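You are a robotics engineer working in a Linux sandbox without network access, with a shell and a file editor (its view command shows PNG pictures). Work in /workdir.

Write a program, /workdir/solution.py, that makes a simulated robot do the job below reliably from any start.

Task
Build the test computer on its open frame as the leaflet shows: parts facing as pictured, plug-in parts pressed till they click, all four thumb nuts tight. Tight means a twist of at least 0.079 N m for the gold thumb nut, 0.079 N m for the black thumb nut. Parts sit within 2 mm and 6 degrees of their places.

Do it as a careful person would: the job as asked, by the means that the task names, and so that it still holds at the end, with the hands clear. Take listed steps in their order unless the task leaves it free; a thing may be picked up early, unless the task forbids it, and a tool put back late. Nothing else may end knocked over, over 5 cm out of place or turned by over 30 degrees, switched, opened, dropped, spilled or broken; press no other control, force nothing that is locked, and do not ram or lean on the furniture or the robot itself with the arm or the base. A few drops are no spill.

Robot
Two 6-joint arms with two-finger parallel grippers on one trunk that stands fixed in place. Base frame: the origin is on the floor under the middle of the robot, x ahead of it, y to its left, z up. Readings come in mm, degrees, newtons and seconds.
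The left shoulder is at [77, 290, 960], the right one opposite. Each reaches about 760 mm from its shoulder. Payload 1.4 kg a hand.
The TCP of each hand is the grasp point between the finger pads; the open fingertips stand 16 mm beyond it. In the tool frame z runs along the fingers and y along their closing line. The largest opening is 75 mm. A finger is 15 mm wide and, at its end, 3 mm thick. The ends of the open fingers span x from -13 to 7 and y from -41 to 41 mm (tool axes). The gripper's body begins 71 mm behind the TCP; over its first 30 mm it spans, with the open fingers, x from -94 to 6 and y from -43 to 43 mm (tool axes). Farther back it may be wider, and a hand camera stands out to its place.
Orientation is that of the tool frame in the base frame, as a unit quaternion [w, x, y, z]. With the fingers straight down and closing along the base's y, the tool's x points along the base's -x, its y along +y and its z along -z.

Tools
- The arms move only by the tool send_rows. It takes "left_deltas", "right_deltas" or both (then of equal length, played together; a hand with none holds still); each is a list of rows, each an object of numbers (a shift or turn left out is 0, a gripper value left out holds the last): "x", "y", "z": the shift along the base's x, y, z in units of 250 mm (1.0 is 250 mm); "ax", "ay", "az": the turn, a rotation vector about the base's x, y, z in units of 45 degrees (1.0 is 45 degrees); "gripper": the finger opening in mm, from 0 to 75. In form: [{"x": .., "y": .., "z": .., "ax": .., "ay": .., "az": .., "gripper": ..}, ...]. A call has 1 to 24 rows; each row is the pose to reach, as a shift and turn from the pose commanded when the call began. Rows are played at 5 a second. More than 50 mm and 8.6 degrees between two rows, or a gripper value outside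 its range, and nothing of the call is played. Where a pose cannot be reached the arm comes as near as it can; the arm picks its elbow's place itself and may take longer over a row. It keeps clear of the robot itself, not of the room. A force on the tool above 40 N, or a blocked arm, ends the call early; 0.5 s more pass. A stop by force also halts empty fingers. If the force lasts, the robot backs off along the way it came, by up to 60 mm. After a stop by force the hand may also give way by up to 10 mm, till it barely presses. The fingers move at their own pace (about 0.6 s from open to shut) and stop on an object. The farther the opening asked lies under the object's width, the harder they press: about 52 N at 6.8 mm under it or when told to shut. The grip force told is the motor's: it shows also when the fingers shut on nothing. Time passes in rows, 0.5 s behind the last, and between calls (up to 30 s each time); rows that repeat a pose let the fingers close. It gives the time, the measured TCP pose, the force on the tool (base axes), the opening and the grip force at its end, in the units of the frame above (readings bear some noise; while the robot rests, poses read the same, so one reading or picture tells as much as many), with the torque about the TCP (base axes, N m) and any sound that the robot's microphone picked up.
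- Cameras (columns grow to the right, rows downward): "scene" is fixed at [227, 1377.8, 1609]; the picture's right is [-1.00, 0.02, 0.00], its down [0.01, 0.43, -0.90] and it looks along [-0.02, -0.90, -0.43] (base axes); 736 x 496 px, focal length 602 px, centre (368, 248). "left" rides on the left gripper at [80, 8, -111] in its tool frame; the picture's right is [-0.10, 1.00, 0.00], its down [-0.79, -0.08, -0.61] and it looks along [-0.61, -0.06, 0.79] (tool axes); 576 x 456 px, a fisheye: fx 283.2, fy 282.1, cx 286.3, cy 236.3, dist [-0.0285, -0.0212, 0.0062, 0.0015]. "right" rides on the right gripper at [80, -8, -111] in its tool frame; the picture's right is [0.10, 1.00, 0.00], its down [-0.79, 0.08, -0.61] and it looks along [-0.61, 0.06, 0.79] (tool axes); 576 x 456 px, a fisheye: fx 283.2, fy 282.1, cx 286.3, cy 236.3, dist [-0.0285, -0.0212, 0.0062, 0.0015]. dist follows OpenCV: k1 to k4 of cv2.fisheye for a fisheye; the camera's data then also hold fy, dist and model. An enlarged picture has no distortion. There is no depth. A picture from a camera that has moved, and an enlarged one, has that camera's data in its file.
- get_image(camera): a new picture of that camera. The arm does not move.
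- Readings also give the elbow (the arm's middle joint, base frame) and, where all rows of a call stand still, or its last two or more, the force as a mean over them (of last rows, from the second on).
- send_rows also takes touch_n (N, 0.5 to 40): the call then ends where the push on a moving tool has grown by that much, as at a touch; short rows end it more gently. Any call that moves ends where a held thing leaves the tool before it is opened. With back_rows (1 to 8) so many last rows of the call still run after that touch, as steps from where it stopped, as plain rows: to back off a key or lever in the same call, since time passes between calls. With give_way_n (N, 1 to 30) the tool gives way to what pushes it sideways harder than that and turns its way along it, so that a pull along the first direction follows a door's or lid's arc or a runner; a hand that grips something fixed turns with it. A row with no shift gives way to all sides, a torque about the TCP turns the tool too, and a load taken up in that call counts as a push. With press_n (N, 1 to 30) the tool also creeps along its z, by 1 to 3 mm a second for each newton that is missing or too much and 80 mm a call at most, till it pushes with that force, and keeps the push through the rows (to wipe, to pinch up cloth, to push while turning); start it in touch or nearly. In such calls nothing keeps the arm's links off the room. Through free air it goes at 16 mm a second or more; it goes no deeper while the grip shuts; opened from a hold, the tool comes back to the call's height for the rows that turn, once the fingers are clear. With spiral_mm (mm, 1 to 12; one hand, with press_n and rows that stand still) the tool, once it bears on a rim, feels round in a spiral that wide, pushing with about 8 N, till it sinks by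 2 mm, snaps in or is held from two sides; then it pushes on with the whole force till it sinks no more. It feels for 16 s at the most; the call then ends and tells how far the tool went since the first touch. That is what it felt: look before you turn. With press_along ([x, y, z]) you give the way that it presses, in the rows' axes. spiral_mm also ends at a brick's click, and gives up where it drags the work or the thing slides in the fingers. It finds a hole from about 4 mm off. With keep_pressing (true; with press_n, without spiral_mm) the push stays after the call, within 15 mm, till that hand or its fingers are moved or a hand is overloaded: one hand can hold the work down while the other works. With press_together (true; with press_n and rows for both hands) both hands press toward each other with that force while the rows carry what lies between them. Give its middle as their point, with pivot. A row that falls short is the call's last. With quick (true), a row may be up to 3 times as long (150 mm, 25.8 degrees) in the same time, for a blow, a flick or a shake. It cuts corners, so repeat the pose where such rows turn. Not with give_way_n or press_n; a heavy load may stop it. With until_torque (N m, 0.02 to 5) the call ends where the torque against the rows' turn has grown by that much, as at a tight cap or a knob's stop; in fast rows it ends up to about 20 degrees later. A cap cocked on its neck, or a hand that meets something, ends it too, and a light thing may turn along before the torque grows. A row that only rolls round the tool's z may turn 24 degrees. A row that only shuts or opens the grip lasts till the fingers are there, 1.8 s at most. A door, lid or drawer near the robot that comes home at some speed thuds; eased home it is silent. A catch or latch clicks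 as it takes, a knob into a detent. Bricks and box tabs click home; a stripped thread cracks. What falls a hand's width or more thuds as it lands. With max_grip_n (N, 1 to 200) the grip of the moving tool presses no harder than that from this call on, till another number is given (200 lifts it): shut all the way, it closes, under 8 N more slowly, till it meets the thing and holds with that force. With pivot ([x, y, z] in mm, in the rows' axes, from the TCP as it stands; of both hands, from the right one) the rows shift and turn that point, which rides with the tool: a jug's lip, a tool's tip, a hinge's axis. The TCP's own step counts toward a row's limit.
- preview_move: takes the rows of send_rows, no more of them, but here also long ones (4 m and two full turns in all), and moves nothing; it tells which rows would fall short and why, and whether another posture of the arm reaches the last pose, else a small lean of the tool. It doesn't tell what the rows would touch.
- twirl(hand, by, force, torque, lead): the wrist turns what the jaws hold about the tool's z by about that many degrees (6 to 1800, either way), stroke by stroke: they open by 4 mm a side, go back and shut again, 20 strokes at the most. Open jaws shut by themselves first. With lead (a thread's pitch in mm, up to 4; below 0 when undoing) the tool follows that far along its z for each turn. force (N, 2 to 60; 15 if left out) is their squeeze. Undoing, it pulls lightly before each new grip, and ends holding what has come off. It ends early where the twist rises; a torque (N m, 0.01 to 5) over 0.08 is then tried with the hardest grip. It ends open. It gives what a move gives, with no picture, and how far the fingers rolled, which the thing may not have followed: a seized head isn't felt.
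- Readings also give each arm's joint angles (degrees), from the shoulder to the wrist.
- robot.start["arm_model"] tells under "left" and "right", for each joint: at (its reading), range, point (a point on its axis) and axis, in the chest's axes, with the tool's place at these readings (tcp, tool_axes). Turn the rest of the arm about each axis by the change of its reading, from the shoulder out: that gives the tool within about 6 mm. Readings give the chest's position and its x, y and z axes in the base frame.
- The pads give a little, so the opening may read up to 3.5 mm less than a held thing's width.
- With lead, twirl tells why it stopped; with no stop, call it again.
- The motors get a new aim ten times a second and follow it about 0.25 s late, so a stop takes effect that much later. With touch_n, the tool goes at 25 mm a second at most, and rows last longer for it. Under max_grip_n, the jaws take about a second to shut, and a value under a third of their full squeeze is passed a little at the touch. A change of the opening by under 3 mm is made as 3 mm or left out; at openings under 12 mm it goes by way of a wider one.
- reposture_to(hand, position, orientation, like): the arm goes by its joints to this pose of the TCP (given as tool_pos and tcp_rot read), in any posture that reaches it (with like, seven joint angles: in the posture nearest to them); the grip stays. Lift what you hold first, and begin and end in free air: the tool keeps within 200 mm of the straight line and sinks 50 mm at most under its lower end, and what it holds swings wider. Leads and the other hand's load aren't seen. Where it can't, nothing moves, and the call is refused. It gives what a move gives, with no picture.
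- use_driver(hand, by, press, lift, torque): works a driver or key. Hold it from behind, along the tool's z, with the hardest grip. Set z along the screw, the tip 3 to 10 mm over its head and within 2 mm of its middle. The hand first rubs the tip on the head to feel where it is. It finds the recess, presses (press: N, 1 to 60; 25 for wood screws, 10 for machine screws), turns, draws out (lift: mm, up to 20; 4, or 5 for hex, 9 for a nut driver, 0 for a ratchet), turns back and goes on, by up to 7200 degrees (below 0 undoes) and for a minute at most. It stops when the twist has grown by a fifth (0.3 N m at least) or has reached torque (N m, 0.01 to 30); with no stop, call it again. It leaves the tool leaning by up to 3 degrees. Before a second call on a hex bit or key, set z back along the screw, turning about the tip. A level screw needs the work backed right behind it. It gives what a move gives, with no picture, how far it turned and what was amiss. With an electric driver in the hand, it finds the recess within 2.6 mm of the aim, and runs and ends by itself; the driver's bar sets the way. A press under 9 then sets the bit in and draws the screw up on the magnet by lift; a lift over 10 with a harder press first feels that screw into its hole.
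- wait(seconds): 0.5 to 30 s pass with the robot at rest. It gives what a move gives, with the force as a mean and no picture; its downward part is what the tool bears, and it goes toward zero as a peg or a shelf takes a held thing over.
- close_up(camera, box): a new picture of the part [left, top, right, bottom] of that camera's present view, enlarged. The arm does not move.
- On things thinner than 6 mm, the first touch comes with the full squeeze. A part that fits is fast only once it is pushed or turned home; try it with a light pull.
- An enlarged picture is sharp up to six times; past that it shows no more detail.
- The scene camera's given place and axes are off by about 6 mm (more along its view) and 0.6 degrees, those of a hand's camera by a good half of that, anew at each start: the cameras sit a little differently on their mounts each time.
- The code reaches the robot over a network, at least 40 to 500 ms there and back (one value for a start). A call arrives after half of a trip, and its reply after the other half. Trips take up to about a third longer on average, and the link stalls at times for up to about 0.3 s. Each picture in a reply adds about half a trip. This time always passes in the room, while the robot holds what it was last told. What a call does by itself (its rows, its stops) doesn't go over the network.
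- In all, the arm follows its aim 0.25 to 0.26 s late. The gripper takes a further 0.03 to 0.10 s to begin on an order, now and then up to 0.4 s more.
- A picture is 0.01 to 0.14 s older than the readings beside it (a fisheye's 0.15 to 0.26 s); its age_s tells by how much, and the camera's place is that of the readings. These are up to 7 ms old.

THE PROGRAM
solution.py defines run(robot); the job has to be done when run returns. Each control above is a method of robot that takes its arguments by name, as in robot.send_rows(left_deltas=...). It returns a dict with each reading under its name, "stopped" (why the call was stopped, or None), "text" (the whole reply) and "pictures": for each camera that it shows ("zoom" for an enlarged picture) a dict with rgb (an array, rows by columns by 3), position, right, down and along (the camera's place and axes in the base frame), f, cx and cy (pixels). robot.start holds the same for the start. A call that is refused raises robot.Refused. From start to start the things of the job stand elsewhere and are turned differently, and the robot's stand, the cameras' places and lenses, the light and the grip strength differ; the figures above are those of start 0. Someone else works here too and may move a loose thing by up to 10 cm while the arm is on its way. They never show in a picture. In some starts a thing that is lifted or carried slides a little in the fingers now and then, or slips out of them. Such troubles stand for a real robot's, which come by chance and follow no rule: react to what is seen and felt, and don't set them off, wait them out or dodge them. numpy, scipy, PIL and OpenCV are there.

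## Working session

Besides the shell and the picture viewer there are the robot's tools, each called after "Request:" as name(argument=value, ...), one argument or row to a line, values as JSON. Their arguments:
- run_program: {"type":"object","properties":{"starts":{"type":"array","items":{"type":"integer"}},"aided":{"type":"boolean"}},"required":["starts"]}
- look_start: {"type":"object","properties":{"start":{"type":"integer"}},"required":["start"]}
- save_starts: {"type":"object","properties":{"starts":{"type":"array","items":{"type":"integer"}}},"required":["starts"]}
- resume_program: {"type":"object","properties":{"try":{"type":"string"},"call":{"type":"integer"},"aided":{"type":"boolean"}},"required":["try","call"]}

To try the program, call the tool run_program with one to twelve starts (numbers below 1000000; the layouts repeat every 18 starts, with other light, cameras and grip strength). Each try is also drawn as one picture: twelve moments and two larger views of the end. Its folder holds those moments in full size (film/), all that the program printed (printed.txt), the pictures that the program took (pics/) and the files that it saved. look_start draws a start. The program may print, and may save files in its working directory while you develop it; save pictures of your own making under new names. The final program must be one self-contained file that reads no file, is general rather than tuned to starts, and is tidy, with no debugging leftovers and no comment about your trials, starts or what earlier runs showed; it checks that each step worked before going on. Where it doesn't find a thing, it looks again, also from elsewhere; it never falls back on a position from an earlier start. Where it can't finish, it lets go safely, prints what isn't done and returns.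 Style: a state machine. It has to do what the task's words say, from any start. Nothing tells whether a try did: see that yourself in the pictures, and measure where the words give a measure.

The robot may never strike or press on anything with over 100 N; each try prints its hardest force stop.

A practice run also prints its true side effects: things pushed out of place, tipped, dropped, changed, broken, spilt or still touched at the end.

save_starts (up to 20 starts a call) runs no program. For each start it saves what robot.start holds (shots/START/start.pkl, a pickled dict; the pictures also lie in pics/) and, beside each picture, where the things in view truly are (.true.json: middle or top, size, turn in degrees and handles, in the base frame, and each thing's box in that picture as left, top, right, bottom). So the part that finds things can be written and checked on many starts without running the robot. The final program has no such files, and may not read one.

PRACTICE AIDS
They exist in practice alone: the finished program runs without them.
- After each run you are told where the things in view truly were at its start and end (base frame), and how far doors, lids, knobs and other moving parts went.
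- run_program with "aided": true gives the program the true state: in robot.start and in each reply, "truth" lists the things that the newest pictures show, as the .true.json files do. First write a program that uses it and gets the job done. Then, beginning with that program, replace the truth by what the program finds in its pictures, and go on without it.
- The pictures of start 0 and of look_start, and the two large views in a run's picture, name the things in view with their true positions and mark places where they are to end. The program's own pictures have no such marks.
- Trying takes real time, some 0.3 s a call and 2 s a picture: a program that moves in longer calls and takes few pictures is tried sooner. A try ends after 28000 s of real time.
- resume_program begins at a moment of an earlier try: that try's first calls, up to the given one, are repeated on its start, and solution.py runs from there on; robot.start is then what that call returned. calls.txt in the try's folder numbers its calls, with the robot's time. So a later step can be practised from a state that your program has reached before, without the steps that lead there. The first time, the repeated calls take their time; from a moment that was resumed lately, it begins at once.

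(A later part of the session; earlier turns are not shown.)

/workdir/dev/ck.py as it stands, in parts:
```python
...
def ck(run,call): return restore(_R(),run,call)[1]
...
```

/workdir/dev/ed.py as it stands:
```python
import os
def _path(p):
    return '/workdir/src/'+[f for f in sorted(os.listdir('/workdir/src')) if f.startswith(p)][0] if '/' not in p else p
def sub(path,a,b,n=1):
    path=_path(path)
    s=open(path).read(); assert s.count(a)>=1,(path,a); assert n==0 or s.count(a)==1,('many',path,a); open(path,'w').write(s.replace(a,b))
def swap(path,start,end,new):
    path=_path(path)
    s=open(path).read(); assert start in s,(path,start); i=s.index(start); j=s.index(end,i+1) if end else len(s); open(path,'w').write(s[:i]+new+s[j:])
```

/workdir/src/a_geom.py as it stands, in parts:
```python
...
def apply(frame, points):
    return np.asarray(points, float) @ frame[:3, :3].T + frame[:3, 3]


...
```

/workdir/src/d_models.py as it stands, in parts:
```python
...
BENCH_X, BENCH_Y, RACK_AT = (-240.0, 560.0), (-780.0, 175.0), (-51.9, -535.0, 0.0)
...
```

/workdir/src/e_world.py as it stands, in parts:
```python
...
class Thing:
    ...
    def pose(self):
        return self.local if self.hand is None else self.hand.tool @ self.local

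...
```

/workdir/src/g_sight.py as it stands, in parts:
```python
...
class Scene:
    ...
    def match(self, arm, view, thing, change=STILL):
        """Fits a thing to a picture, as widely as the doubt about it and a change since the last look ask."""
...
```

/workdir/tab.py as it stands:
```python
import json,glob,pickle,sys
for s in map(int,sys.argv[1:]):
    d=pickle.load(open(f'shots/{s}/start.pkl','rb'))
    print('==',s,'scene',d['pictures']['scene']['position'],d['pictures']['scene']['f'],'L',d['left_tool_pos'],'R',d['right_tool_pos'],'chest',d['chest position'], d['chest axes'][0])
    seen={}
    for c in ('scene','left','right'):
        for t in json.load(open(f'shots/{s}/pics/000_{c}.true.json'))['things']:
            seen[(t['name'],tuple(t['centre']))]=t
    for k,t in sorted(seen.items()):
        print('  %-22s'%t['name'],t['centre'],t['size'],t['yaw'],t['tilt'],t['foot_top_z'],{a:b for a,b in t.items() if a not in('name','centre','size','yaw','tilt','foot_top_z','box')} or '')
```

```bash
cd /workdir; sed -n 673,690p runs/065_start39/printed.txt | cut -c1-200; cat runs/065_start39/ck0775.txt | head -30; sed -n 770,778p runs/065_start39/calls.txt; sed -n 300,553p src/h_plan.py
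```

```text
tipped [ 1.75 -5.13 -0.22] [-1.9  0.3  5.3]
225 meas fan           ok  q0.75 s0.73 c0.78 n474 su0.8 tw[ 2.1 -0.3 -1.6  0.3 -0.4  0.1] @[ 426.3 -243.6  782.4]
choose fan pick right 18.29 38.4 [ 0.01  0.01 -1.  ] [ 426.07 -243.54  782.81]
== checkpoint 763 pick fan t=1792 real=2924
226 meas fan           ok  q0.77 s0.78 c0.76 n514 su1.4 tw[-0.9 -0.8  0.4 -0.2  0.8  0.1] @[ 425.2 -244.3  783.2]
227 meas fan           ok  q0.73 s0.76 c0.70 n496 su1.1 tw[ 0.2 -0.5  0.6 -0.2 -0.  -0. ] @[ 425.6 -244.7  783.8]
close_on miss [0.05 0.86 1.39]
close_on miss [-0.43 -0.01 -2.14]
close_on miss [ 0.31 -0.62 -0.11]
gripped 24.4 25.0
choose fan hand_over left 16.73 41.0 [ 0.07 -0.51 -0.86] [387.72  32.25 944.01]
== checkpoint 773 hand_over fan t=1818 real=2953
   #774 send_rows ['heard: thud'] stopped in row 21 (right hand): the held thing left the tool; the commanded pose is now the measured one []
   #775 reposture_to ['heard: thud'] None []
Trouble in 'hand_over': the right arm was stopped: stopped in row 21 (right hand): the held thing left the tool; the commanded pose is now the measured one
== checkpoint 775 recover fan t=1831 real=2966
== checkpoint 776 search fan t=1832 real=2967
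guess fan 0.1 [333.64  -9.79 780.35]
t: 1830.7
left_tool_pos: [347.1, 429.7, 1003.6]
left_tcp_rot: [0.069, -0.09, 0.994, 0.006]
left_ft_force: [-0.5, 0.1, -0.1]
left_moment: [0.04, -0.01, -0.01]
left_gripper_width: 74.5
left_gripper_force: 0.1
left_joint angles: [-23.5, 11.9, 0.0, 85.1, 75.3, 88.2, -13.1]
left_elbow: [128.0, 330.1, 1218.0]
right_tool_pos: [401.7, -2.5, 954.9]
right_tcp_rot: [0.583, -0.402, 0.702, 0.079]
right_ft_force: [0.1, -0.1, 0.3]
right_moment: [0.01, -0.02, 0.01]
right_gripper_width: 0.0
right_gripper_force: 44.4
right_joint angles: [45.7, 4.5, 0.0, 137.3, -33.6, 97.8, -19.5]
right_elbow: [87.9, -271.1, 1222.8]
chest position: [0.1, 0.1, 960.0]
chest axes: [[1.0, 0.0, 0.0], [0.0, 1.0, 0.0], [0.0, 0.0, 1.0]]
heard: thud
stops so far: 1, the hardest at 40 N770 1811.2 s send_rows
771 1814.1 s send_rows
772 1815.4 s send_rows
773 1818.1 s send_rows
774 1829.8 s send_rows
775 1830.7 s reposture_to
776 1831.9 s send_rows
777 1837.1 s send_rows
778 1841.4 s send_rows
        space = sum(cv2.distanceTransform((np.abs(heights - floor) < 1.0).astype(np.uint8), cv2.DIST_L2, 5)[::10, ::10]
                    for floor in (BENCH_TOP, BENCH_TOP + 4.0))
        inland = relief.spaces(-1.0, np.inf)[::10, ::10]
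        cells = np.argwhere((space > radius + 10) & (inland > radius + 24))
        points = np.c_[cells * 10 + Relief.CORNER, heights[::10, ::10][tuple(cells.T)]]
        distances = [np.linalg.norm(points[:, :2] - arm.chain.base[:2], axis=1) for arm in self.arms]
        roominess = (3.0 * np.minimum(space - radius, 35) + 1.5 * np.minimum(inland - radius, 130))[tuple(cells.T)]
        chosen = [spaced(points, np.argsort(1.5 * np.abs(distance - 380) - roominess + 0.25 * np.abs(points[:, 1])), 60.0, count)
                  for distance, count in zip([*distances, np.maximum(*distances)], (4, 4, 3))]
        return points[np.unique(np.concatenate(chosen)).astype(int)]

    def bench_places(self, kind, relief, rests, banned=None):
        spots = self.free_spots(relief, 0.8 * kind.shape.radius, banned)
        return np.array([pose(spot, rz(yaw)) @ rest for spot in spots for rest in rests for yaw in range(0, 360, 45)]).reshape(-1, 4, 4)

    def air_places(self, kind):
        count = 400
        random = np.random.default_rng(1)
        places = np.tile(np.eye(4), (count, 1, 1))
        places[:, :3, :3] = Rotation.random(count, random_state=1).as_matrix()
        middles = random.uniform((370, -50, 935), (470, 50, 965), (count, 3))
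        places[:, :3, 3] = middles - places[:, :3, :3] @ kind.shape.middle
        return places

    def air_costs(self, grasps, places, relief):
        """Cost for each place, arm and grasp of holding a thing in the air with the hand on its own side."""
        tools = places[:, None] @ grasps.frames
        costs = np.full((len(places), 2, len(grasps.frames)), np.inf)
        for k, arm in enumerate(self.arms):
            where = np.nonzero((tools[..., 2, 2] < -0.15) & (arm.chain.mirror * tools[..., 1, 2] < -0.1))
            back = tools[where] @ backed(STAND_OFF)
            costs[where[0], k, where[1]] = np.where((arm.calibration.leeway(back) > 3) & off_trunk(back),
                                                    self.reach_costs(arm, tools[where], relief) + 1.0 + back[:, 2, 2], np.inf)
        return costs

    def jostling(self, side, own, others):
        """For all pairs of poses of one hand and of the other, a cost for the closeness of their cameras and wrist motors."""
        bulges = [np.concatenate([placed(tools, arm.calibration.mount[None, :3, 3]),
                                  arm.chain.motors(tools, arm.calibration.roughly(tools))[:, :2]], axis=1).reshape(-1, 3)
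                  for arm, tools in ((self.arms[side], own), (self.arms[1 - side], others))]
        apart = cdist(*bulges).reshape(len(own), 3, len(others), 3).min((1, 3))
        return np.where(apart > 60.0, np.maximum(80.0 - apart, 0.0) / 5, np.inf)

    def plan(self, thing, goal, shunned=()):
        """The next move for a thing on the bench or in a hand, or None."""
        grasps = grasps_of(thing.kind)
        if thing.hand is None:
            thing.square_up()
            start, rooms = self.taking_costs(grasps, self.scene.grounded(thing)[None], self.scene.relief(thing), self.scene.relief())
            start = start[0] + grasps.costs + self.penalties(grasps, shunned)
        else:
            held = [one_grasp(thing.kind, inverse(thing.local) @ backed(back), thing.width) for back in SHALLOWER]
            grasps = Grasps(*(np.concatenate([getattr(each, field) for each in (*held, grasps)]) for field in vars(grasps)))
            grasps.costs[:len(held)] = np.inf
            start = np.full((2, len(grasps.frames)), np.inf)
            start[self.arms.index(thing.hand), :len(held)] = SHALLOWER ** 2
        if not np.isfinite(start).any():
            return None
        stations = [("deliver", *goal.options(self, thing, grasps))]
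        ahead = {"deliver": stations[0][2]}
        if (start + ahead["deliver"].min(0, initial=np.inf)).min() > start.min() + goal.good_enough:
            stations += self.detours(thing, grasps, start, ahead, shunned)
        totals = [ahead[action] + start for action, *_ in stations]
        choice = int(np.argmin([total.min(initial=np.inf) for total in totals]))
        if not np.isfinite(totals[choice]).any():
            return None
        action, places, _, leaving = stations[choice]
        place, side, index = np.unravel_index(totals[choice].argmin(), totals[choice].shape)
        cost, width = totals[choice].min(), grasps.widths[index]
        if thing.hand is None:
            return Move("pick", self.arms[side], grasps.frames[index], width, thing.pose, width + 2 * Relief.GAPS[rooms[0, index]], cost)
        if action == "hand_over":
            index = leaving[place, side, index]
            width = grasps.widths[index]
            return Move(action, self.arms[1 - side], grasps.frames[index], width, places[place], width + 16, cost)
        return Move(action, self.arms[side], grasps.frames[index], width, places[place], width + 2 * Relief.GAPS[leaving[place, index]], cost)

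    def penalties(self, grasps, shunned):
        """Makes grasps dearer that are like ones that have failed."""
        result = np.zeros((2, len(grasps.frames)))
        for arm, frame in shunned:
            near = np.linalg.norm(grasps.frames[:, :3, 3] - frame[:3, 3], axis=1) < 12
            result[self.arms.index(arm)] += 3.0 * (near & (np.einsum("kij,ij->k", grasps.frames[:, :3, :3], frame[:3, :3]) > 2.9))
        return result

    def detours(self, thing, grasps, start, ahead, shunned):
        """Adds the costs to the goal by way of the bench and of the other hand."""
        kind, relief = thing.kind, self.scene.relief(thing)
        taking = grasps.costs + self.penalties(grasps, shunned)
        firm, leaning = kind.stands
        spots = self.bench_places(kind, relief, firm + leaning)
        standing, rooms = self.taking_costs(grasps, spots, relief, relief)
        after = np.arange(len(spots)).reshape(-1, len(firm + leaning), 8)
        after[:, len(firm):] = after[:, :1]
        meetings = self.air_places(kind)
        holding = self.air_costs(grasps, meetings, relief) if kind.shape.radius > 25 else np.zeros((0, 2, len(grasps.frames)))
        partners = np.zeros(holding.shape, int)
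        crowded = crowding(grasps) if len(holding) else None
        value = ahead["deliver"].min(0, initial=np.inf)
        for _ in range(4):
            ahead["put_down"] = standing + (standing + taking + value).min((1, 2), keepdims=True)[after.ravel()] + self.REGRASP
            ahead["hand_over"] = np.full(holding.shape, np.inf)
            for place, side in itertools.product(range(len(holding)), (0, 1)):
                onward = holding[place, 1 - side] + taking[1 - side] + value[1 - side]
                givers, takers = np.flatnonzero(np.isfinite(holding[place, side])), np.flatnonzero(np.isfinite(onward))
                if len(givers) and len(takers):
                    pairs = crowded[np.ix_(givers, takers)] + onward[takers]
                    pairs += self.jostling(side, meetings[place] @ grasps.frames[givers], meetings[place] @ grasps.frames[takers])
                    ahead["hand_over"][place, side, givers] = holding[place, side, givers] + pairs.min(1) + self.HANDOVER
                    partners[place, side, givers] = takers[pairs.argmin(1)]
            value = np.min([costs.min(0, initial=np.inf) for costs in ahead.values()], axis=0)
            if np.isfinite(start + value).any():
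                break
        return [("put_down", spots, standing, rooms), ("hand_over", meetings, holding, partners)]

    def prod(self, thing, place, attempt):
        """For pressing on top of a part that stands in a place: the arm, its pose on the part, the opening and the point of touch."""
        size, crown = np.ptp(thing.shape.corners, axis=0)[:2], thing.kind.crown
        along, across = np.eye(3)[np.argsort(-size)]
        touches, points = [], []
        tilts = [np.eye(3), *(turn(axis * angle) for axis in (along, across) for angle in range(-40, 41, 5) if angle)]
        for tilt, closing in itertools.product(tilts, (along, -along, across, -across)):
            axes = tilt @ np.c_[np.cross(closing, -UP), closing, -UP]
            touching = SHUT_TIPS[SHUT_TIPS @ axes[2] < (SHUT_TIPS @ axes[2]).min() + 0.1]
            spread = size.max() > 40 and abs(axes[:, 1] @ along) > 0.999
            narrowing = (size.min() < 20 < size.max() / 2) * (12.5 - np.ptp(touching @ axes.T @ across))
            points.append(crown - 0.45 * narrowing * np.sign(crown @ across) * across)
            touches.append((pose(points[-1] - axes @ touching.mean(0), axes), 0.35 * size.max() * spread,
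                            narrowing * (0.2 + 0.1 * norm(crown[:2]))))
        touches, met = Grasps(*zip(*touches)), shifted(place, apply(thing.pose - place, crown))
        costs = self.standing_costs(touches, raised(met, 5.0)[None], self.scene.relief(), 3.0)[0][0] + touches.costs
        if not np.isfinite(costs).any():
            raise Trouble(f"the top of the {thing.name} is out of reach")
        for side, index in np.argwhere(np.isfinite(costs)):
            arm, frame = self.arms[side], touches.frames[index]
            strength = arm.strength(arm.calibration.exact(place @ frame), apply(inverse(frame), points[index]))
            costs[side, index] += max((36.0 + 4 * attempt) / strength - 1.0, 0.0) * 9.0 * (1 + attempt)
        side, index = np.unravel_index(costs.argmin(), costs.shape)
        return self.arms[side], touches.frames[index], touches.widths[index], points[index]

    def vantage(self, arm, thing, point, axis):
        """The way to a pose from which an idle hand's camera sees a point of a thing about along an axis, or None."""
        holder, mount, lens, relief = self.arms[arm is self.arms[0]], arm.calibration.mount, arm.lens, self.scene.relief()
        hands = [hand_axes(yaw, pitch) for yaw in range(-150, 151, 15) for pitch in (-5, 10, 25)]
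        tools = np.array([pose(point - axes @ apply(mount, (0, 0, far)), axes) for axes in hands for far in (240, 290, 340)])
        eyes, points = tools @ mount, GLOVE.at(tools, np.full(len(tools), 75.0))
        costs = self.reach_costs(arm, tools, relief) + np.linalg.norm(eyes[:, :3, 3] - point, axis=1) / 100
        costs -= 8 * np.abs(eyes[:, :3, 2] @ axis)
        apart = (placed(tools, -WRIST_TO_TCP[None])[:, 0, 1] - apply(holder.tool, -WRIST_TO_TCP)[1]) * arm.chain.mirror
        costs[(apart < 115) | (eyes[:, 0, 3] < 230) | ~relief.clear(points, np.full(points.shape[1], 5))] = np.inf
        postures = (holder.goal + holder.yielding(holder.goal, -25.0 * UP, np.zeros(3)), holder.goal,
                    within_range(holder.calibration.exact(raised(holder.tool, 80.0))))
        busy = np.vstack([holder.chain.bones(q) for q in postures])
        for k in np.flatnonzero(np.isfinite(costs)):
            costs[k] += np.inf if cdist(busy, arm.chain.bones(arm.calibration.roughly(tools[k]))).min() < 122.0 else 0.0
        rated = []
        for k in np.argsort(costs)[:min(np.isfinite(costs).sum(), 30)]:
            if min(hand_shape(75.0).distance(apply(inverse(raised(holder.tool, up)), points[k, ::2])).min() for up in (-25, 25, 75)) > 20:
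                lens.eye = eyes[k]
                rated.append((costs[k] - 8 * self.scene.exposure(lens, thing), k))
        for _, k in sorted(rated)[:3]:
            with contextlib.suppress(Trouble):
                return self.way(arm, arm.calibration.exact(tools[k]))

    # ---- drawing the frame nearer

    def berth(self):
        """Where the frame is handiest: between the trays, near the bench's edge, toward the left arm."""
        bench, frame = self.scene.bench.pose, self.scene.computer.pose
        square = rz(wrap(heading(bench) - heading(frame), 90)) @ frame[:3, :3]
        reach = np.abs(self.scene.computer.kind.shape.corners @ (bench[:3, :3].T @ square).T).max(0)
        x = max(BENCH_X[0] + reach[0] + 6.0, apply(inverse(bench), (430, 0, 0))[0])
        right, left = RACK_AT[1] + 120 + reach[1], -104 - reach[1]
        return pose(apply(bench, (x, max(left - 18.0, (left + right) / 2), 0)), square)

    @staticmethod
    def remoteness(frame, berth):
        away = (frame - berth)[:2, 3]
        return math.hypot(away[0], 0.6 * away[1]) + 1.2 * max(gap(frame, berth)[1] - 3.0, 0.0)

    def lane(self, berth, margin):
        """A block over the ground that the frame covers on its way."""
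        corners = np.vstack([apply(frame, self.scene.computer.kind.shape.corners) for frame in (self.scene.computer.pose, berth)])
        corners = np.vstack([corners[:, :2] + margin * rz(angle)[:2, 0] for angle in range(0, 360, 45)])
        return Shape([prism(corners[ConvexHull(corners).vertices], (BENCH_TOP - 10, BENCH_TOP + 200), None, sharp=False)])

    def reserved(self):
        """The strip beside the rack, if a flat fan is yet to be tipped up there."""
        strip = Shape([box((-130, 130), (-250, -100), (0, 100), None, pose(RACK_AT), sharp=False)])
        return [(strip, self.scene.bench.pose) for fan in self.scene.named("fan") if fan.local is not None and lies_flat(fan)]

    def pull(self, berth):
        """The pull at a stud that brings the frame nearest to its berth, or None."""
        computer, relief = self.scene.computer, self.scene.relief(self.scene.computer)
        rim = sheet([(-103, -123, 0), (103, -123, 0), (103, 123, 0), (-103, 123, 0)], 4.0)
        feet = oblong((-94, 94), (-112, 112), 0)
        grasps = grasps_of(computer.kind)
        standing, _ = self.standing_costs(grasps, computer.pose[None], self.scene.relief())

        def distance(frame):
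            return self.remoteness(frame, berth)

        pulls = []
        for stud, length, angle in itertools.product(STUDS, (15, 25, 35, 50, 65), range(0, 360, 15)):
            shift = length * rz(angle)[:, 0]
            frames = towed(computer, apply(computer.pose, (*stud, 0)), shift)
            if (distance(frames[-1]) < distance(computer.pose) - 6 and relief.heights(placed(frames[1:], rim)).max() < BENCH_TOP + 1
                    and relief.heights(placed(frames, feet)).min() > BENCH_TOP - 1):
                own = np.linalg.norm(grasps.frames[:, :2, 3] - stud, axis=1) < 40
                ends = np.array([shifted(tool, shift) for tool in computer.pose @ grasps.frames])
                costs = standing[0] + grasps.costs + [np.where(own, self.reach_costs(arm, ends, relief), np.inf) for arm in self.arms]
                side, k = np.unravel_index(costs.argmin(), costs.shape)
                cost = distance(frames[-1]) + costs.min()
                pulls.append(Move("draw", self.arms[side], grasps.frames[k], grasps.widths[k], frames[-1], 22.0, cost, shift))
        return min((move for move in pulls if np.isfinite(move.cost)), key=lambda move: move.cost, default=None)

    # ---- ways through the air

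    def lifted(self, arm, q, height, aside):
        """Joint positions on the way up to a height, as far as the joints allow, and out from beside the other hand."""
        tool = arm.calibration.tool(Posture(q, np.zeros(6)))
        near = gap(tool, self.arms[arm is self.arms[0]].tool)[0] < 220
        shift = np.array([0.0, near * aside * arm.chain.mirror, max(height - tool[2, 3], 0.0)])
        return [q] if norm(shift) < 2 else [q, *arm.line(tool, shifted(tool, shift))]

    def passes(self, arm, first, last, relief):
        """Whether the hand and its load get from one posture to another with room to spare."""
        count = math.ceil(np.abs(last - first).max() / 1.5) + 1
        path = np.linspace(first, last, count + 1)
        tools = np.array([arm.calibration.tool(Posture(q, np.zeros(6))) for q in path])
        points = GLOVE.at(tools, np.full(len(tools), arm.opening))
        if arm.load is not None:
            points = np.concatenate([points, placed(tools @ arm.load.local, arm.load.kind.skin)], axis=1)
        if not (relief.clear(points, np.full(points.shape[1], 5)) & relief.under(arm.chain.motors(tools, path))).all():
            return False
        other = self.arms[arm is self.arms[0]]
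        obstacles = [(hand_shape(75.0), other.tool)] + ([(other.load.shape, other.load.pose)] if other.load else [])
        for shape, frame in obstacles:
            local = apply(inverse(frame), points[:, ::2].reshape(-1, 3))
            local = local[np.linalg.norm(local - shape.middle, axis=1) < shape.radius + 12]
            if len(local) and shape.distance(local).min() < 6.0:
                return False
        return True

    def way(self, arm, q):
        """Joint positions that lead to q: up, across and down."""
        relief = self.scene.relief()
        for aside, height in itertools.product((0, 60, 130), BENCH_TOP + np.r_[40:160:20, 160:330:35]):
            rise, fall = self.lifted(arm, arm.goal, height, aside), self.lifted(arm, q, height, aside)
            for between in ([], [arm.resting]):
                stops = [rise[-1], *between, fall[-1]]
                if (not between or height > BENCH_TOP + 220) and all(self.passes(arm, a, b, relief) for a, b in zip(stops, stops[1:])):
                    return rise[1:] + between + fall[::-1]
        raise Trouble(f"no free way for the {arm.side} arm")
```

```bash
cd /workdir; cat > /tmp/t2.py <<'E'
exec(open('/workdir/dev/replay.py').read())
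import re
for d in sorted(glob.glob('runs/05[0-9]*')+glob.glob('runs/06*')):
    run=d[5:]; L=open(d+'/printed.txt').read().splitlines(); last=None
    for k,l in enumerate(L):
        if l.startswith('== checkpoint'): last=l.split()
        if l.startswith('   #') and 'held thing left' in l or 'slipped out' in l and l.startswith('Trouble'):
            nxt=[x for x in L[k:] if x.startswith('== checkpoint')]
            try:
                job=ck(run,int(nxt[0].split()[2])); A=[a for a in job.arms if a.load]
                th=A[0].load; edge=job.scene.bench.pose[0,3]+BENCH_X[0]
                name=th.name; p=th.middle
                land=[x for x in L[k:] if re.match(r'\d+ iden '+name+r' +ok',x)]
                q=np.array(land[0].split('@[')[1].rstrip(']').split(),float) if land else None
                print(run,last[2],last[3],name,'row',re.findall(r'row (\d+)',l),'at',p.round(),'inland %.0f'%(p[0]-edge),'landed',None if q is None else (q-p).round())
            except Exception as e: print(run,last[2:6],'?',e)
E
python3 /tmp/t2.py; for i in $(seq 0 17); do python3 tab.py $i | grep -i "mainboard" | head -1; done; grep -n "BENCH_X\|RACK_AT" src/d_models.py | head
```

```text
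051_start34 ['254', 'tighten', 'gold', 'nut'] ? list index out of range
051_start34 ['301', 'tighten', 'gold', 'nut'] ? list index out of range
051_start34 ['310', 'tighten', 'gold', 'nut'] ? list index out of range
051_start34 ['321', 'tighten', 'gold', 'nut'] ? list index out of range
051_start34 ['330', 'tighten', 'gold', 'nut'] ? list index out of range
051_start34 ['549', 'deliver', 'heat', 'sink'] ? list index out of range
051_start34 1073 deliver button row ['7'] at [538. 446. 807.] inland 160 landed None
052_start51 81 pick heat sink row ['10'] at [419.  23. 785.] inland 84 landed [ -5.  -9. -37.]
052_start51 336 pick processor row ['10'] at [426. 355. 796.] inland 90 landed [ 22.   4. -44.]
052_start51 ['600', 'tighten', 'black', 'nut'] ? list index out of range
054_start19 365 deliver black nut row ['10'] at [414. 328. 803.] inland 95 landed [-40.  23. -52.]
054_start30 759 pick button row ['9'] at [472. 484. 784.] inland 153 landed [  3. -11. -43.]
055_start52 ['258', 'tighten', 'gold', 'nut'] ? list index out of range
055_start52 ['339', 'tighten', 'gold', 'nut'] ? list index out of range
055_start52 604 pick power module row ['9'] at [ 473. -272.  797.] inland 93 landed [  2.  -1. -53.]
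060_start32 397 deliver contact frame row ['5'] at [463. 351. 828.] inland 133 landed [ 14.  64. -83.]
060_start32 720 put_down cooler row ['7'] at [649. 236. 858.] inland 318 landed [-79. -16. -74.]
060_start32 851 put_down fan row ['9'] at [ 479. -365.  926.] inland 148 landed None
064_start37 104 put_down gold nut row ['14'] at [415. 319. 796.] inland 94 landed [ -3. -32. -55.]
065_start39 773 hand_over fan row ['21'] at [408.  19. 936.] inland 56 landed None
065_start41 313 pick processor row ['10'] at [458. 403. 793.] inland 92 landed [-10.  36. -45.]
065_start56 1111 pick card row ['11'] at [ 623. -364.  831.] inland 249 landed [-13.  -6. -82.]
065_start81 ['195', 'tighten', 'gold', 'nut'] ? list index out of range
065_start81 ['433', 'tighten', 'black', 'nut'] ? list index out of range
  bare mainboard         [565.0, 395.0, 776.0] [170.0, 170.0, 32.0] -90.0 0 [760.0, 792.0] 
  bare mainboard         [565.0, 395.0, 776.0] [170.0, 170.0, 32.0] -90.0 0 [760.0, 792.0] 
  bare mainboard         [615.0, 245.0, 776.0] [170.0, 170.0, 32.0] -90.0 0 [760.0, 792.0] 
  bare mainboard         [615.0, 395.0, 776.0] [170.0, 170.0, 32.0] -90.0 0 [760.0, 792.0] 
  bare mainboard         [515.0, 295.0, 776.0] [170.0, 170.0, 32.0] -90.0 0 [760.0, 792.0] 
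  bare mainboard         [615.0, 345.0, 776.0] [170.0, 170.0, 32.0] -90.0 0 [760.0, 792.0] 
  bare mainboard         [515.0, 295.0, 776.0] [170.0, 170.0, 32.0] -90.0 0 [760.0, 792.0] 
  bare mainboard         [615.0, 445.0, 776.0] [170.0, 170.0, 32.0] -90.0 0 [760.0, 792.0] 
  bare mainboard         [615.0, 245.0, 776.0] [170.0, 170.0, 32.0] -90.0 0 [760.0, 792.0] 
  bare mainboard         [613.0, 293.0, 776.0] [170.0, 170.0, 32.0] -90.0 0 [760.0, 792.0] 
  bare mainboard         [515.0, 395.0, 776.0] [170.0, 170.0, 32.0] -90.0 0 [760.0, 792.0] 
  bare mainboard         [515.0, 245.0, 776.0] [170.0, 170.0, 32.0] -90.0 0 [760.0, 792.0] 
  bare mainboard         [565.0, 345.0, 776.0] [170.0, 170.0, 32.0] -90.0 0 [760.0, 792.0] 
  bare mainboard         [565.0, 345.0, 776.0] [170.0, 170.0, 32.0] -90.0 0 [760.0, 792.0] 
  bare mainboard         [565.0, 445.0, 776.0] [170.0, 170.0, 32.0] -90.0 0 [760.0, 792.0] 
  bare mainboard         [565.0, 295.0, 776.0] [170.0, 170.0, 32.0] -90.0 0 [760.0, 792.0] 
  bare mainboard         [615.0, 345.0, 776.0] [170.0, 170.0, 32.0] -90.0 0 [760.0, 792.0] 
  bare mainboard         [565.0, 295.0, 776.0] [170.0, 170.0, 32.0] -90.0 0 [760.0, 792.0] 
205:BENCH_X, BENCH_Y, RACK_AT = (-240.0, 560.0), (-780.0, 175.0), (-51.9, -535.0, 0.0)
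212:                  box(BENCH_X, (-1600, BENCH_Y[1]), (-30, 0), MAT, sharp=False),
213:                  box(BENCH_X, (-1600, BENCH_Y[0]), (0, 7), None, sharp=False),
214:                  box(BENCH_X, (-1600, BENCH_Y[0] - 100), (0, 90), None, sharp=False)])
218:    return [(board_tray_model(), pose()), (rack_model(), pose(RACK_AT))]
```

```bash
cd /workdir; python3 - <<'E'
exec(open('/workdir/dev/ed.py').read())
sub('h_plan','''        count = 400
        random = np.random.default_rng(1)
''','''        """Poses for handing a thing over, far enough in from the bench's edge for it to land there if it slips."""
        count, x = 400, np.clip(apply(self.scene.bench.pose, (BENCH_X[0] + 105, 0, 0))[0], 370, 470)
        random = np.random.default_rng(1)
''')
sub('h_plan','random.uniform((370, -50, 935), (470, 50, 965), (count, 3))','random.uniform((x, -50, 935), (x + 70, 50, 965), (count, 3))')
E
sed -n 150,464p src/g_sight.py
```

```text
        return np.mean(view.shows(view.project(points)) & (depth > reach - 5))

    def zoom(self, arm, points, margin=10.0):
        """An enlarged picture of some points and their surroundings."""
        lens = arm.lens
        lens.eye = arm.eye
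        pixels = lens.project(np.asarray(points))
        low, high = pixels.min(0), pixels.max(0)
        least = max(48.0 * (lens.rays((low + high) / 2) @ lens.eye[:3, 2]) ** 2, 16.0)
        half = min(max((high - low).max() / 2 + margin / lens.grain(np.mean(points, axis=0)), least), 200.0)
        middle = np.clip((low + high) / 2, half + 1, lens.size - half - 1)
        return self.picture(arm, [*(middle - half), *(middle + half)])

    def picture(self, arm, box=None):
        """A new picture, with its exposure and tint set by what is known to be in it."""
        view = arm.picture(box)
        if arm.oriented:
            pixels = np.stack(np.meshgrid(*(np.linspace(4, size - 5, 24) for size in view.size)), -1).reshape(-1, 2)
            _, colour, normal, _ = cast(self.scenery(), view.eye[:3, 3], view.rays(pixels))
            expected, seen = shaded(colour, normal), sample(view.blurred(1.5), pixels)
            good = ~np.isnan(expected[:, 0]) & (likeness(seen, expected) > 0.25) & view.shows(pixels)
            if good.sum() > 40:
                view.rgb, view.blurs = view.rgb * np.float32(np.median((expected[good] + 5) / (seen[good] + 5), axis=0)), {}
        return view

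    def look_at(self, arm, thing, change=STILL, upset=None, least=0.0):
        """Measures a thing in an enlarged picture."""
        doubt = self.belief.doubt(thing.rows(thing.middle) - arm.calibration.eye_rows(arm.posture, thing.middle)) + change
        margin = (8.0 if upset is None else 14.0) + min(1.5 * math.sqrt(np.trace(doubt[:3, :3])), 30.0)
        return self.measure(arm, self.zoom(arm, apply(thing.pose, thing.shape.corners), margin), thing, change, upset, least)

    # ---- getting to know the cameras and the bench

    def calibrate(self, arm):
        """Learns from the fingers how the camera sits, and from the mat how it tints."""
        view = arm.picture()
        pixels = np.stack(np.meshgrid(*(np.arange(0, size, 4) for size in view.size)), -1).reshape(-1, 2)
        colours = sample(view.rgb, pixels[view.rays(pixels)[:, 2] < -0.5])
        mat = colours[likeness(colours, np.array(MAT, float)) > 0.5]
        if len(mat) > 200:
            arm.gain = arm.gain * MAT / np.median(mat, axis=0)
        self.fingers.shape = hand_shape(round(arm.opening, 1))
        self.fingers.put(pose(), STILL, arm)
        tips = [(x, y * (arm.opening / 2 + 10), z) for x, z in ((7, TIP), (-30, -20)) for y in (-1, 1)]
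        return self.measure(arm, self.zoom(arm, apply(arm.tool, tips)), self.fingers)

    def orient(self, arm):
        """Finds the trays in an arm's first pictures, with the help of the parts stored on them."""
        view, board = arm.picture(), self.kinds["mainboard"]
        if self.bench.local is None:
            arm.oriented = any(self.try_bench(arm, view, pixel) for pixel in self.spots(view, board, board.marks[0], None))
            for thing, (_, stored, spread) in zip(self.things, STORED if arm.oriented else ()):
                thing.put(self.bench.pose @ stored, variances(spread))
            return
        for tray in sorted(self.landmarks, key=lambda tray: view.grain(tray.middle)):
            view.eye = arm.eye
            if self.exposure(view, tray) > 0.75 and view.grain(tray.middle) < 1.7:
                arm.oriented |= self.look_at(arm, tray, least=0.55)

    def try_bench(self, arm, view, pixel):
        """Takes a green patch for the mainboard on its tray, and sees whether that fits."""
        stored, before = STORED[0][1], self.belief.covariance.copy()
        point = view.on_level(pixel, BENCH_TOP + stored[2, 3])
        for thing in (self.bench, *self.landmarks):
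            thing.put(pose(point - stored[:3, 3]), STILL)
        self.belief.tie(across_sight(view, point) @ arm.calibration.eye_rows(arm.posture, point)[:3], np.eye(2) * 20.0 ** 2)
        if not self.look_at(arm, self.landmarks[0], least=0.58):
            self.bench.local, self.belief.covariance = None, before
            return False
        offset = arm.calibration.values[:3] * (1, 1, 0)
        for thing in (self.bench, *self.landmarks):
            thing.local = shifted(thing.local, -offset)
        for each in self.arms:
            each.calibration.values[:3] -= offset
        return True

    # ---- finding things

    def ground(self, view):
        """For a grid of pixels: the colours expected, and where nothing new can be made out."""
        grid = np.stack(np.meshgrid(*(np.arange(0, size, 2) for size in view.size)), -1)
        x, y, _ = np.moveaxis(apply(inverse(self.bench.pose), view.on_level(grid, BENCH_TOP + 20)), -1, 0)
        inside = (x > BENCH_X[0] - 60) & (x < 330) & (y > BENCH_Y[0] - 50) & (y < BENCH_Y[1] + 30) & view.shows(grid)
        expected = np.full((*inside.shape, 3), np.nan)
        _, colour, normal, _ = cast(self.scenery(), view.eye[:3, 3], view.rays(grid[inside]))
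        expected[inside] = shaded(colour, normal)
        return expected

    def spots(self, view, kind, mark, expected):
        """Pixels where a patch of a telling colour shows that nothing known accounts for, the likeliest first."""
        seen = view.blurred(0.7)[::2, ::2]
        like = likeness(seen, mark.colour)
        if expected is not None and kind.shape.radius < 20:
            like = np.maximum(like, likeness(seen, 0.75 * mark.colour + 0.25 * expected))
        mask = like > 0.4
        if expected is not None:
            known = np.isnan(expected[..., 0]) | (likeness(np.nan_to_num(expected), mark.colour) > 0.4)
            mask &= (like > likeness(seen, expected)) & ~known
        size = 1 + 2 * (kind.shape.radius > 40)
        mask = cv2.morphologyEx(mask.astype(np.uint8), cv2.MORPH_OPEN, np.ones((2, 2) if size == 1 else (size, size)))
        mask = cv2.morphologyEx(mask, cv2.MORPH_CLOSE, np.ones((size, size)))
        _, _, stats, centres = cv2.connectedComponentsWithStats(mask)
        found = []
        for cells, pixel in zip(stats[1:, cv2.CC_STAT_AREA], 2 * centres[1:]):
            area = cells * (2 * view.grain(view.on_level(pixel, BENCH_TOP + 10))) ** 2
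            if 0.1 * mark.patch < area < min(6 * kind.shape.radius ** 2, 12 * mark.patch) and view.rays(pixel)[2] < -0.25:
                found.append((abs(math.log(area / mark.patch)), pixel))
        return [pixel for _, pixel in sorted(found, key=lambda entry: entry[0])]

    def clues(self, view, thing, expected):
        """Marks and pixels worth a closer look. A thing that was lost may show any of its colours, not far from where it was."""
        kind = thing.kind
        if thing.last is None:
            return [(kind.marks[0], pixel) for pixel in self.spots(view, kind, kind.marks[0], expected)[:4]]
        found = [(gap(pose(view.on_level(pixel, BENCH_TOP + 10)), thing.last)[0] + 25 * rank, mark, pixel)
                 for mark in kind.marks for rank, pixel in enumerate(self.spots(view, kind, mark, expected))]
        return [(mark, pixel) for far, mark, pixel in sorted(found, key=lambda entry: entry[0])[:5] if far < 400 or kind.shape.radius < 20]

    def support(self, point):
        """Height of what lies under a point."""
        fixed = [(thing.shape, thing.pose) for thing in (self.bench, self.computer) if thing.local is not None]
        offsets = np.array([(0, 0, 0), (4, 0, 0), (-4, 0, 0), (0, 4, 0), (0, -4, 0)])
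        drops = [cast(fixed, np.r_[point[:2], BENCH_TOP + 300] + offset, -UP[None])[0][0] for offset in offsets]
        return BENCH_TOP + 300 - min(np.median(drops), 300.0)

    def resting(self, kind, mark, origin, ray):
        """Poses on level ground that put a coloured patch on a ray, each with the rank of the side that it rests on."""
        for rank, rest in enumerate(kind.rests):
            height = apply(rest, mark.at)[2]
            floor = self.support(along_to(origin, ray, BENCH_TOP + height))
            for yaw in range(0, 360 // kind.repeats if abs(rest[2, 2]) > 0.99 else 360, 30):
                frame = pose(axes=rz(yaw)) @ rest
                yield shifted(frame, along_to(origin, ray, floor + height) - apply(frame, mark.at)), rank

    def guesses(self, view, thing, mark, ray):
        """Rated poses on level ground that put a coloured patch near a ray: the best ones, and the best on each side."""
        kind, others, random, rated = thing.kind, self.scenery(thing), np.random.default_rng(0), []
        for frame, rank in self.resting(kind, mark, view.eye[:3, 3], ray):
            jitter = random.normal(size=(48, 6)) * (*[0.1 * kind.shape.radius + 0.5] * 2, 0, 0, 0, 8)
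            frames = twisted(frame, apply(frame, kind.shape.middle), jitter * (np.arange(48) > 0)[:, None])
            scores = Pattern(view, kind.shape, frame, others).rate(frames)
            rated.append((scores.max(), frames[scores.argmax()], rank))
        rated.sort(key=lambda entry: -entry[0] * (1.0 if entry[2] == 0 else 0.96))
        ranks = [rank for *_, rank in rated]
        rated = [entry[:2] for k, entry in enumerate(rated) if k < 3 or ranks[:k].count(ranks[k]) < 1 + (len(kind.rests) < 4)]
        return sorted(rated, key=lambda entry: -entry[0])[:8]

    def evidence(self, view, thing, point):
        return Evidence(view, thing.shape, self.scenery(thing), point)

    def tumbled(self, view, thing, mark, ray):
        """Rated poses of a fallen thing near a ray, which may lean on whatever is there."""
        kind, origin, ground, random = thing.kind, view.eye[:3, 3], self.relief(thing), np.random.default_rng(0)
        point = origin + ray * min(cast(self.scenery(thing), origin, ray[None])[0][0] - 8.0, 900.0)
        evidence, radius = self.evidence(view, thing, point), kind.shape.radius
        probes = kind.shape.middle + radius * np.array([UP, -UP] + [(1, 0, 0)] * (kind.repeats == 1))

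        def bettered(frames, count, spread, keep):
            jitter = random.normal(size=(count, len(frames), 6)) * spread * np.repeat((0.12 * radius, 9.0), 3)
            jitter[0], jitter[:count // 3, :, 3:5] = 0.0, 0.0
            tries = twisted(frames, placed(frames, kind.shape.middle[None])[:, 0], jitter)
            tries = ground.lowered(kind, tries.reshape(-1, 4, 4), ray)
            gains = evidence.rate(tries)[0]
            best = gains.reshape(count, -1).argmax(0) * len(frames) + np.arange(len(frames))
            best = best[spaced(placed(tries[best], probes).reshape(len(best), -1), np.argsort(-gains[best]), 0.6 * radius, keep)]
            return tries[best], gains[best]

        axes = [rz(yaw) @ rest[:3, :3] for rest in kind.rests for yaw in range(0, 360, 15)] * 3
        axes = np.concatenate([axes, Rotation.random(1200, random_state=0).as_matrix()])
        frames = np.array([pose(point - each @ mark.at, each) for each in axes])
        for stage in ((3, 1.2, 50), (30, 1.0, 24), (40, 0.7, 12), (50, 0.4, 12)):
            frames, gains = bettered(frames, *stage)
        flips = [turned_about(pose(), kind.shape.middle, flip) for flip in SQUARE_TURNS]
        frames = np.concatenate([frames, frames[0] @ np.array(flips)])
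        for stage in ((24, 0.4, 10), (50, 0.2, 4)):
            frames, gains = bettered(frames, *stage)
        return [(gain, frame) for gain, frame in zip(gains, frames) if gain >= gains[0] - 0.3 * abs(gains[0])]

    def try_pose(self, arm, view, thing, frame, spread):
        """Fits a thing from a guess that was read off this picture. Gives the fit and the belief that goes with it."""
        before = self.belief.covariance.copy()
        thing.put(frame, variances(spread * (80, 80, 1, 1, 1, 10)))
        rows = thing.rows(thing.middle) - arm.calibration.eye_rows(arm.posture, thing.middle)
        self.belief.tie(across_sight(view, thing.middle) @ rows[:3], np.eye(2) * (0.06 * thing.shape.radius + 0.6) ** 2)
        match = self.match(arm, view, thing)
        match.belief, self.belief.covariance, thing.local = self.belief.covariance, before, None
        return match

    def identify(self, arm, view, thing, mark, pixel):
        """Looks whether a coloured patch is the thing, and how it lies. One that was lost may lean on something."""
        ray, fallen = view.rays(pixel), thing.last is not None and thing is not self.computer
        guess, least = (self.tumbled, (0.15, 0.25)) if fallen else (self.guesses, (0.25, 0.35))
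        guesses = guess(view, thing, mark, ray)
        trace("guess", thing.name, guesses[0][0], apply(guesses[0][1], thing.shape.middle))
        if guesses[0][0] < least[0]:
            return False
        if thing.shape.radius < 90 * view.grain(guesses[0][1][:3, 3]):
            view = self.zoom(arm, apply(guesses[0][1], thing.shape.corners), 0.5 * thing.shape.radius)
            guesses = guess(view, thing, mark, ray)
            trace("guess", thing.name, guesses[0][0], apply(guesses[0][1], thing.shape.middle))
            if guesses[0][0] < least[1]:
                return False
        if fallen and guesses[0][0] > 0.7:
            guesses += self.guesses(view, thing, mark, ray)
        return self.recognise(arm, view, thing, [frame for _, frame in guesses], 30 < thing.shape.radius < 120)

    def recognise(self, arm, view, thing, frames, tilted, rival=0.0):
        """Takes the thing to be where it best fits a picture from some guesses, if it fits well."""
        spreads = [TILTED if tilted or gap(frame, settled(thing.kind, frame, 0.0))[1] > 3 else LYING for frame in frames]
        matches = [self.try_pose(arm, view, thing, frame, spread) for frame, spread in zip(frames, spreads)]
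        best = max(matches, key=lambda match: match.quality + np.interp(lean(match.frame), (20, 40, 140, 160), (0.03, 0, 0, -0.05)))
        least = 0.56 if thing.shape.radius < 20 else 0.52
        if thing.last is not None:
            gain, area = np.ravel(self.evidence(view, thing, apply(best.frame, thing.shape.middle)).rate(best.frame[None]))
            least += np.interp(gain / (area + 0.05), (0.0, 0.2, 0.5, 1.2), (0.2, 0.06, 0.0, -0.05))
            trace("   cand", [(round(m.quality, 2), round(lean(m.frame))) for m in matches], gain / (area + 0.05), area, least)
        good = best.quality >= max(least, rival) and self.exposure(view, thing, best.frame) > 0.65
        trace("identify", thing.name, best, good, view, self)
        if good:
            self.belief.covariance, thing.local, thing.hand, thing.seen = best.belief, best.guess, None, True
            self.adopt(thing, best)
            view.eye, thing.certain = arm.eye, thing.name != "fan"
            (self.turn_nut if thing.certain else self.turn_fan)(view, thing)
        return good

    def turn_fan(self, view, fan):
        """Takes the fan to be turned as its hub and its blades tell, if a picture shows one of its faces well."""
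        frame, origin = fan.pose, view.eye[:3, 3]
        eye = apply(inverse(frame), origin)

        def seen(radii, angles):
            points = np.array([rx(angle) @ (12.5 * np.sign(eye[0]), radius, 0) for radius in radii for angle in angles])
            sights, pixels = apply(frame, points) - origin, view.project(apply(frame, points))
            free = view.shows(pixels) & (cast(self.scenery(fan), origin, unit(sights))[0] > np.linalg.norm(sights, axis=1))
            return unit(points - eye)[free], tones(sample(view.blurred(0.7), pixels))[free], free.mean()

        _, hub, hub_share = seen((4, 9), range(0, 360, 30))
        _, housing, housing_share = seen((42,), [corner + aside for corner in range(45, 360, 90) for aside in (-13, 13)])
        rays, blades, share = seen((16.5, 18, 23, 24, 28.5, 29.5, 34.5), [angle for angle in range(0, 360, 2) if abs(angle % 90 - 45) > 7])
        if abs(unit(eye)[0]) < 0.5 or view.grain(fan.middle) > 0.7 or min(hub_share, housing_share, share) < 0.45:
            return
        bright = np.median(hub[:, 0]) - np.median(housing[:, 0]) > 0.45
        turns, rotor = [rz(0 if bright == (eye[0] < 0) else 180) @ rx(roll) for roll in range(0, 360, 90)], rotor_model()
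        fits = np.array([np.corrcoef(np.isfinite(rotor.cast(eye @ axes, rays @ axes)[0]), blades[:, 1].clip(0, 1))[0, 1] for axes in turns])
        trace("blades", unit(eye)[0], share, np.median(hub[:, 0]) - np.median(housing[:, 0]), fits)
        if fits.max() > max(0.25, np.sort(fits)[-2] + 0.13):
            fan.local, fan.certain = fan.local @ pose(axes=turns[fits.argmax()]), True

    def turn_nut(self, view, thing):
        """Takes a nut to be the other way round if its foot shows no hole, or its top shows one. Gives whether it does."""
        frame, top, toward = thing.pose, thing.shape.high[2], unit(view.eye[:3, 3] - thing.middle)
        end, circle = top * (frame[:3, 2] @ toward > 0), np.array([rz(angle)[0] for angle in range(0, 360, 20)])

        def brightness(points):
            return sample(view.blurred(1.0), view.project(apply(frame, points + end * UP))).sum(-1)

        if not thing.kind.bored or abs(frame[:3, 2] @ toward) < 0.4 or view.grain(thing.middle) > 0.6:
            return False
        contrast = min(brightness(0.8 * circle + off).mean() for off in 1.0 * circle) / np.percentile(brightness(4.0 * circle), 35)
        trace("hole", thing.name, end, contrast, frame[:3, 2] @ toward)
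        if contrast > 0.5 if end else contrast < 0.8:
            return False
        thing.local = thing.local @ pose(top * UP, rx(180))
        return True

    def reconsider(self, arm, thing):
        """Takes a small thing to lie on another side if that fits a picture clearly better. Gives whether it does."""
        view, mark, frame = self.zoom(arm, apply(thing.pose, thing.shape.corners)), thing.kind.marks[0], thing.local
        quality = self.match(arm, view, thing).quality
        if quality > 0.45 and self.turn_nut(view, thing):
            return True
        guesses = self.guesses(view, thing, mark, unit(apply(frame, mark.at) - view.eye[:3, 3])) if quality < 0.62 else []
        frames = [guess for _, guess in guesses if 37 < lean(inverse(frame) @ guess) <= (143 if thing.kind.bored else 180)]
        if frames and self.recognise(arm, view, thing, frames, False, quality + 0.07):
            return True
        thing.local = frame
        return False

    def look_back(self, arm, thing):
        """Looks closely for a lost thing: as it last stood, back in its holder, and anywhere near."""
        view = self.zoom(arm, [(*thing.last[:2, 3], BENCH_TOP + 15)], thing.shape.radius + 50.0)
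        frames = [home for home in self.homes(thing) if all(gap(home, other.pose)[0] > 10 for other in self.placed())]
        points = apply(thing.last, thing.kind.skin)
        fall = max((points[:, 2] - self.relief().heights(points)).min(), 0.0)
        frames = [frame for frame in frames + [raised(thing.last, -fall)] * int(fall < 25) if self.exposure(view, thing, frame) > 0.65]
        if not (frames and self.recognise(arm, view, thing, frames, True)):
            self.find_missing(arm, view)

    def plainly_shown(self, view, thing):
        return view.grain(thing.middle) < 0.25 + 0.1 * min(thing.shape.radius, 14.0) and self.exposure(view, thing) > 0.7

    def looks_right(self, view, thing):
        """Whether the colours in a wide picture are much as the thing should make them."""
        jitter = np.random.default_rng(0).normal(size=(60, 6)) * (2.5, 2.5, 0.5, 0, 0, 1)
        pattern = Pattern(view, thing.shape, thing.pose, self.scenery(thing))
        return pattern.rate(twisted(thing.pose, thing.middle, jitter)).max() > 0.42

    def scan(self, arm):
        """Takes a wide picture, checks what is known against it and looks in it for what is missing."""
        view = self.picture(arm)
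        for thing in sorted(self.things, key=lambda thing: -thing.shape.radius):
            if thing.local is not None and thing.hand is None and self.plainly_shown(view, thing):
                if not (thing.seen and self.looks_right(view, thing)):
                    if not self.look_at(arm, thing, SETTLED if thing.seen else STILL, NUDGED if thing.seen else None, 0.38):
                        thing.forget()
                    view.eye = arm.eye
        self.find_missing(arm, view)

    def find_missing(self, arm, view):
        expected = None
        for thing in sorted(self.things, key=lambda thing: -thing.shape.radius):
            if thing.local is None:
                expected = self.ground(view) if expected is None else expected
                if any(self.identify(arm, view, thing, *clue) for clue in self.clues(view, thing, expected)):
                    expected, view.eye = None, arm.eye
```

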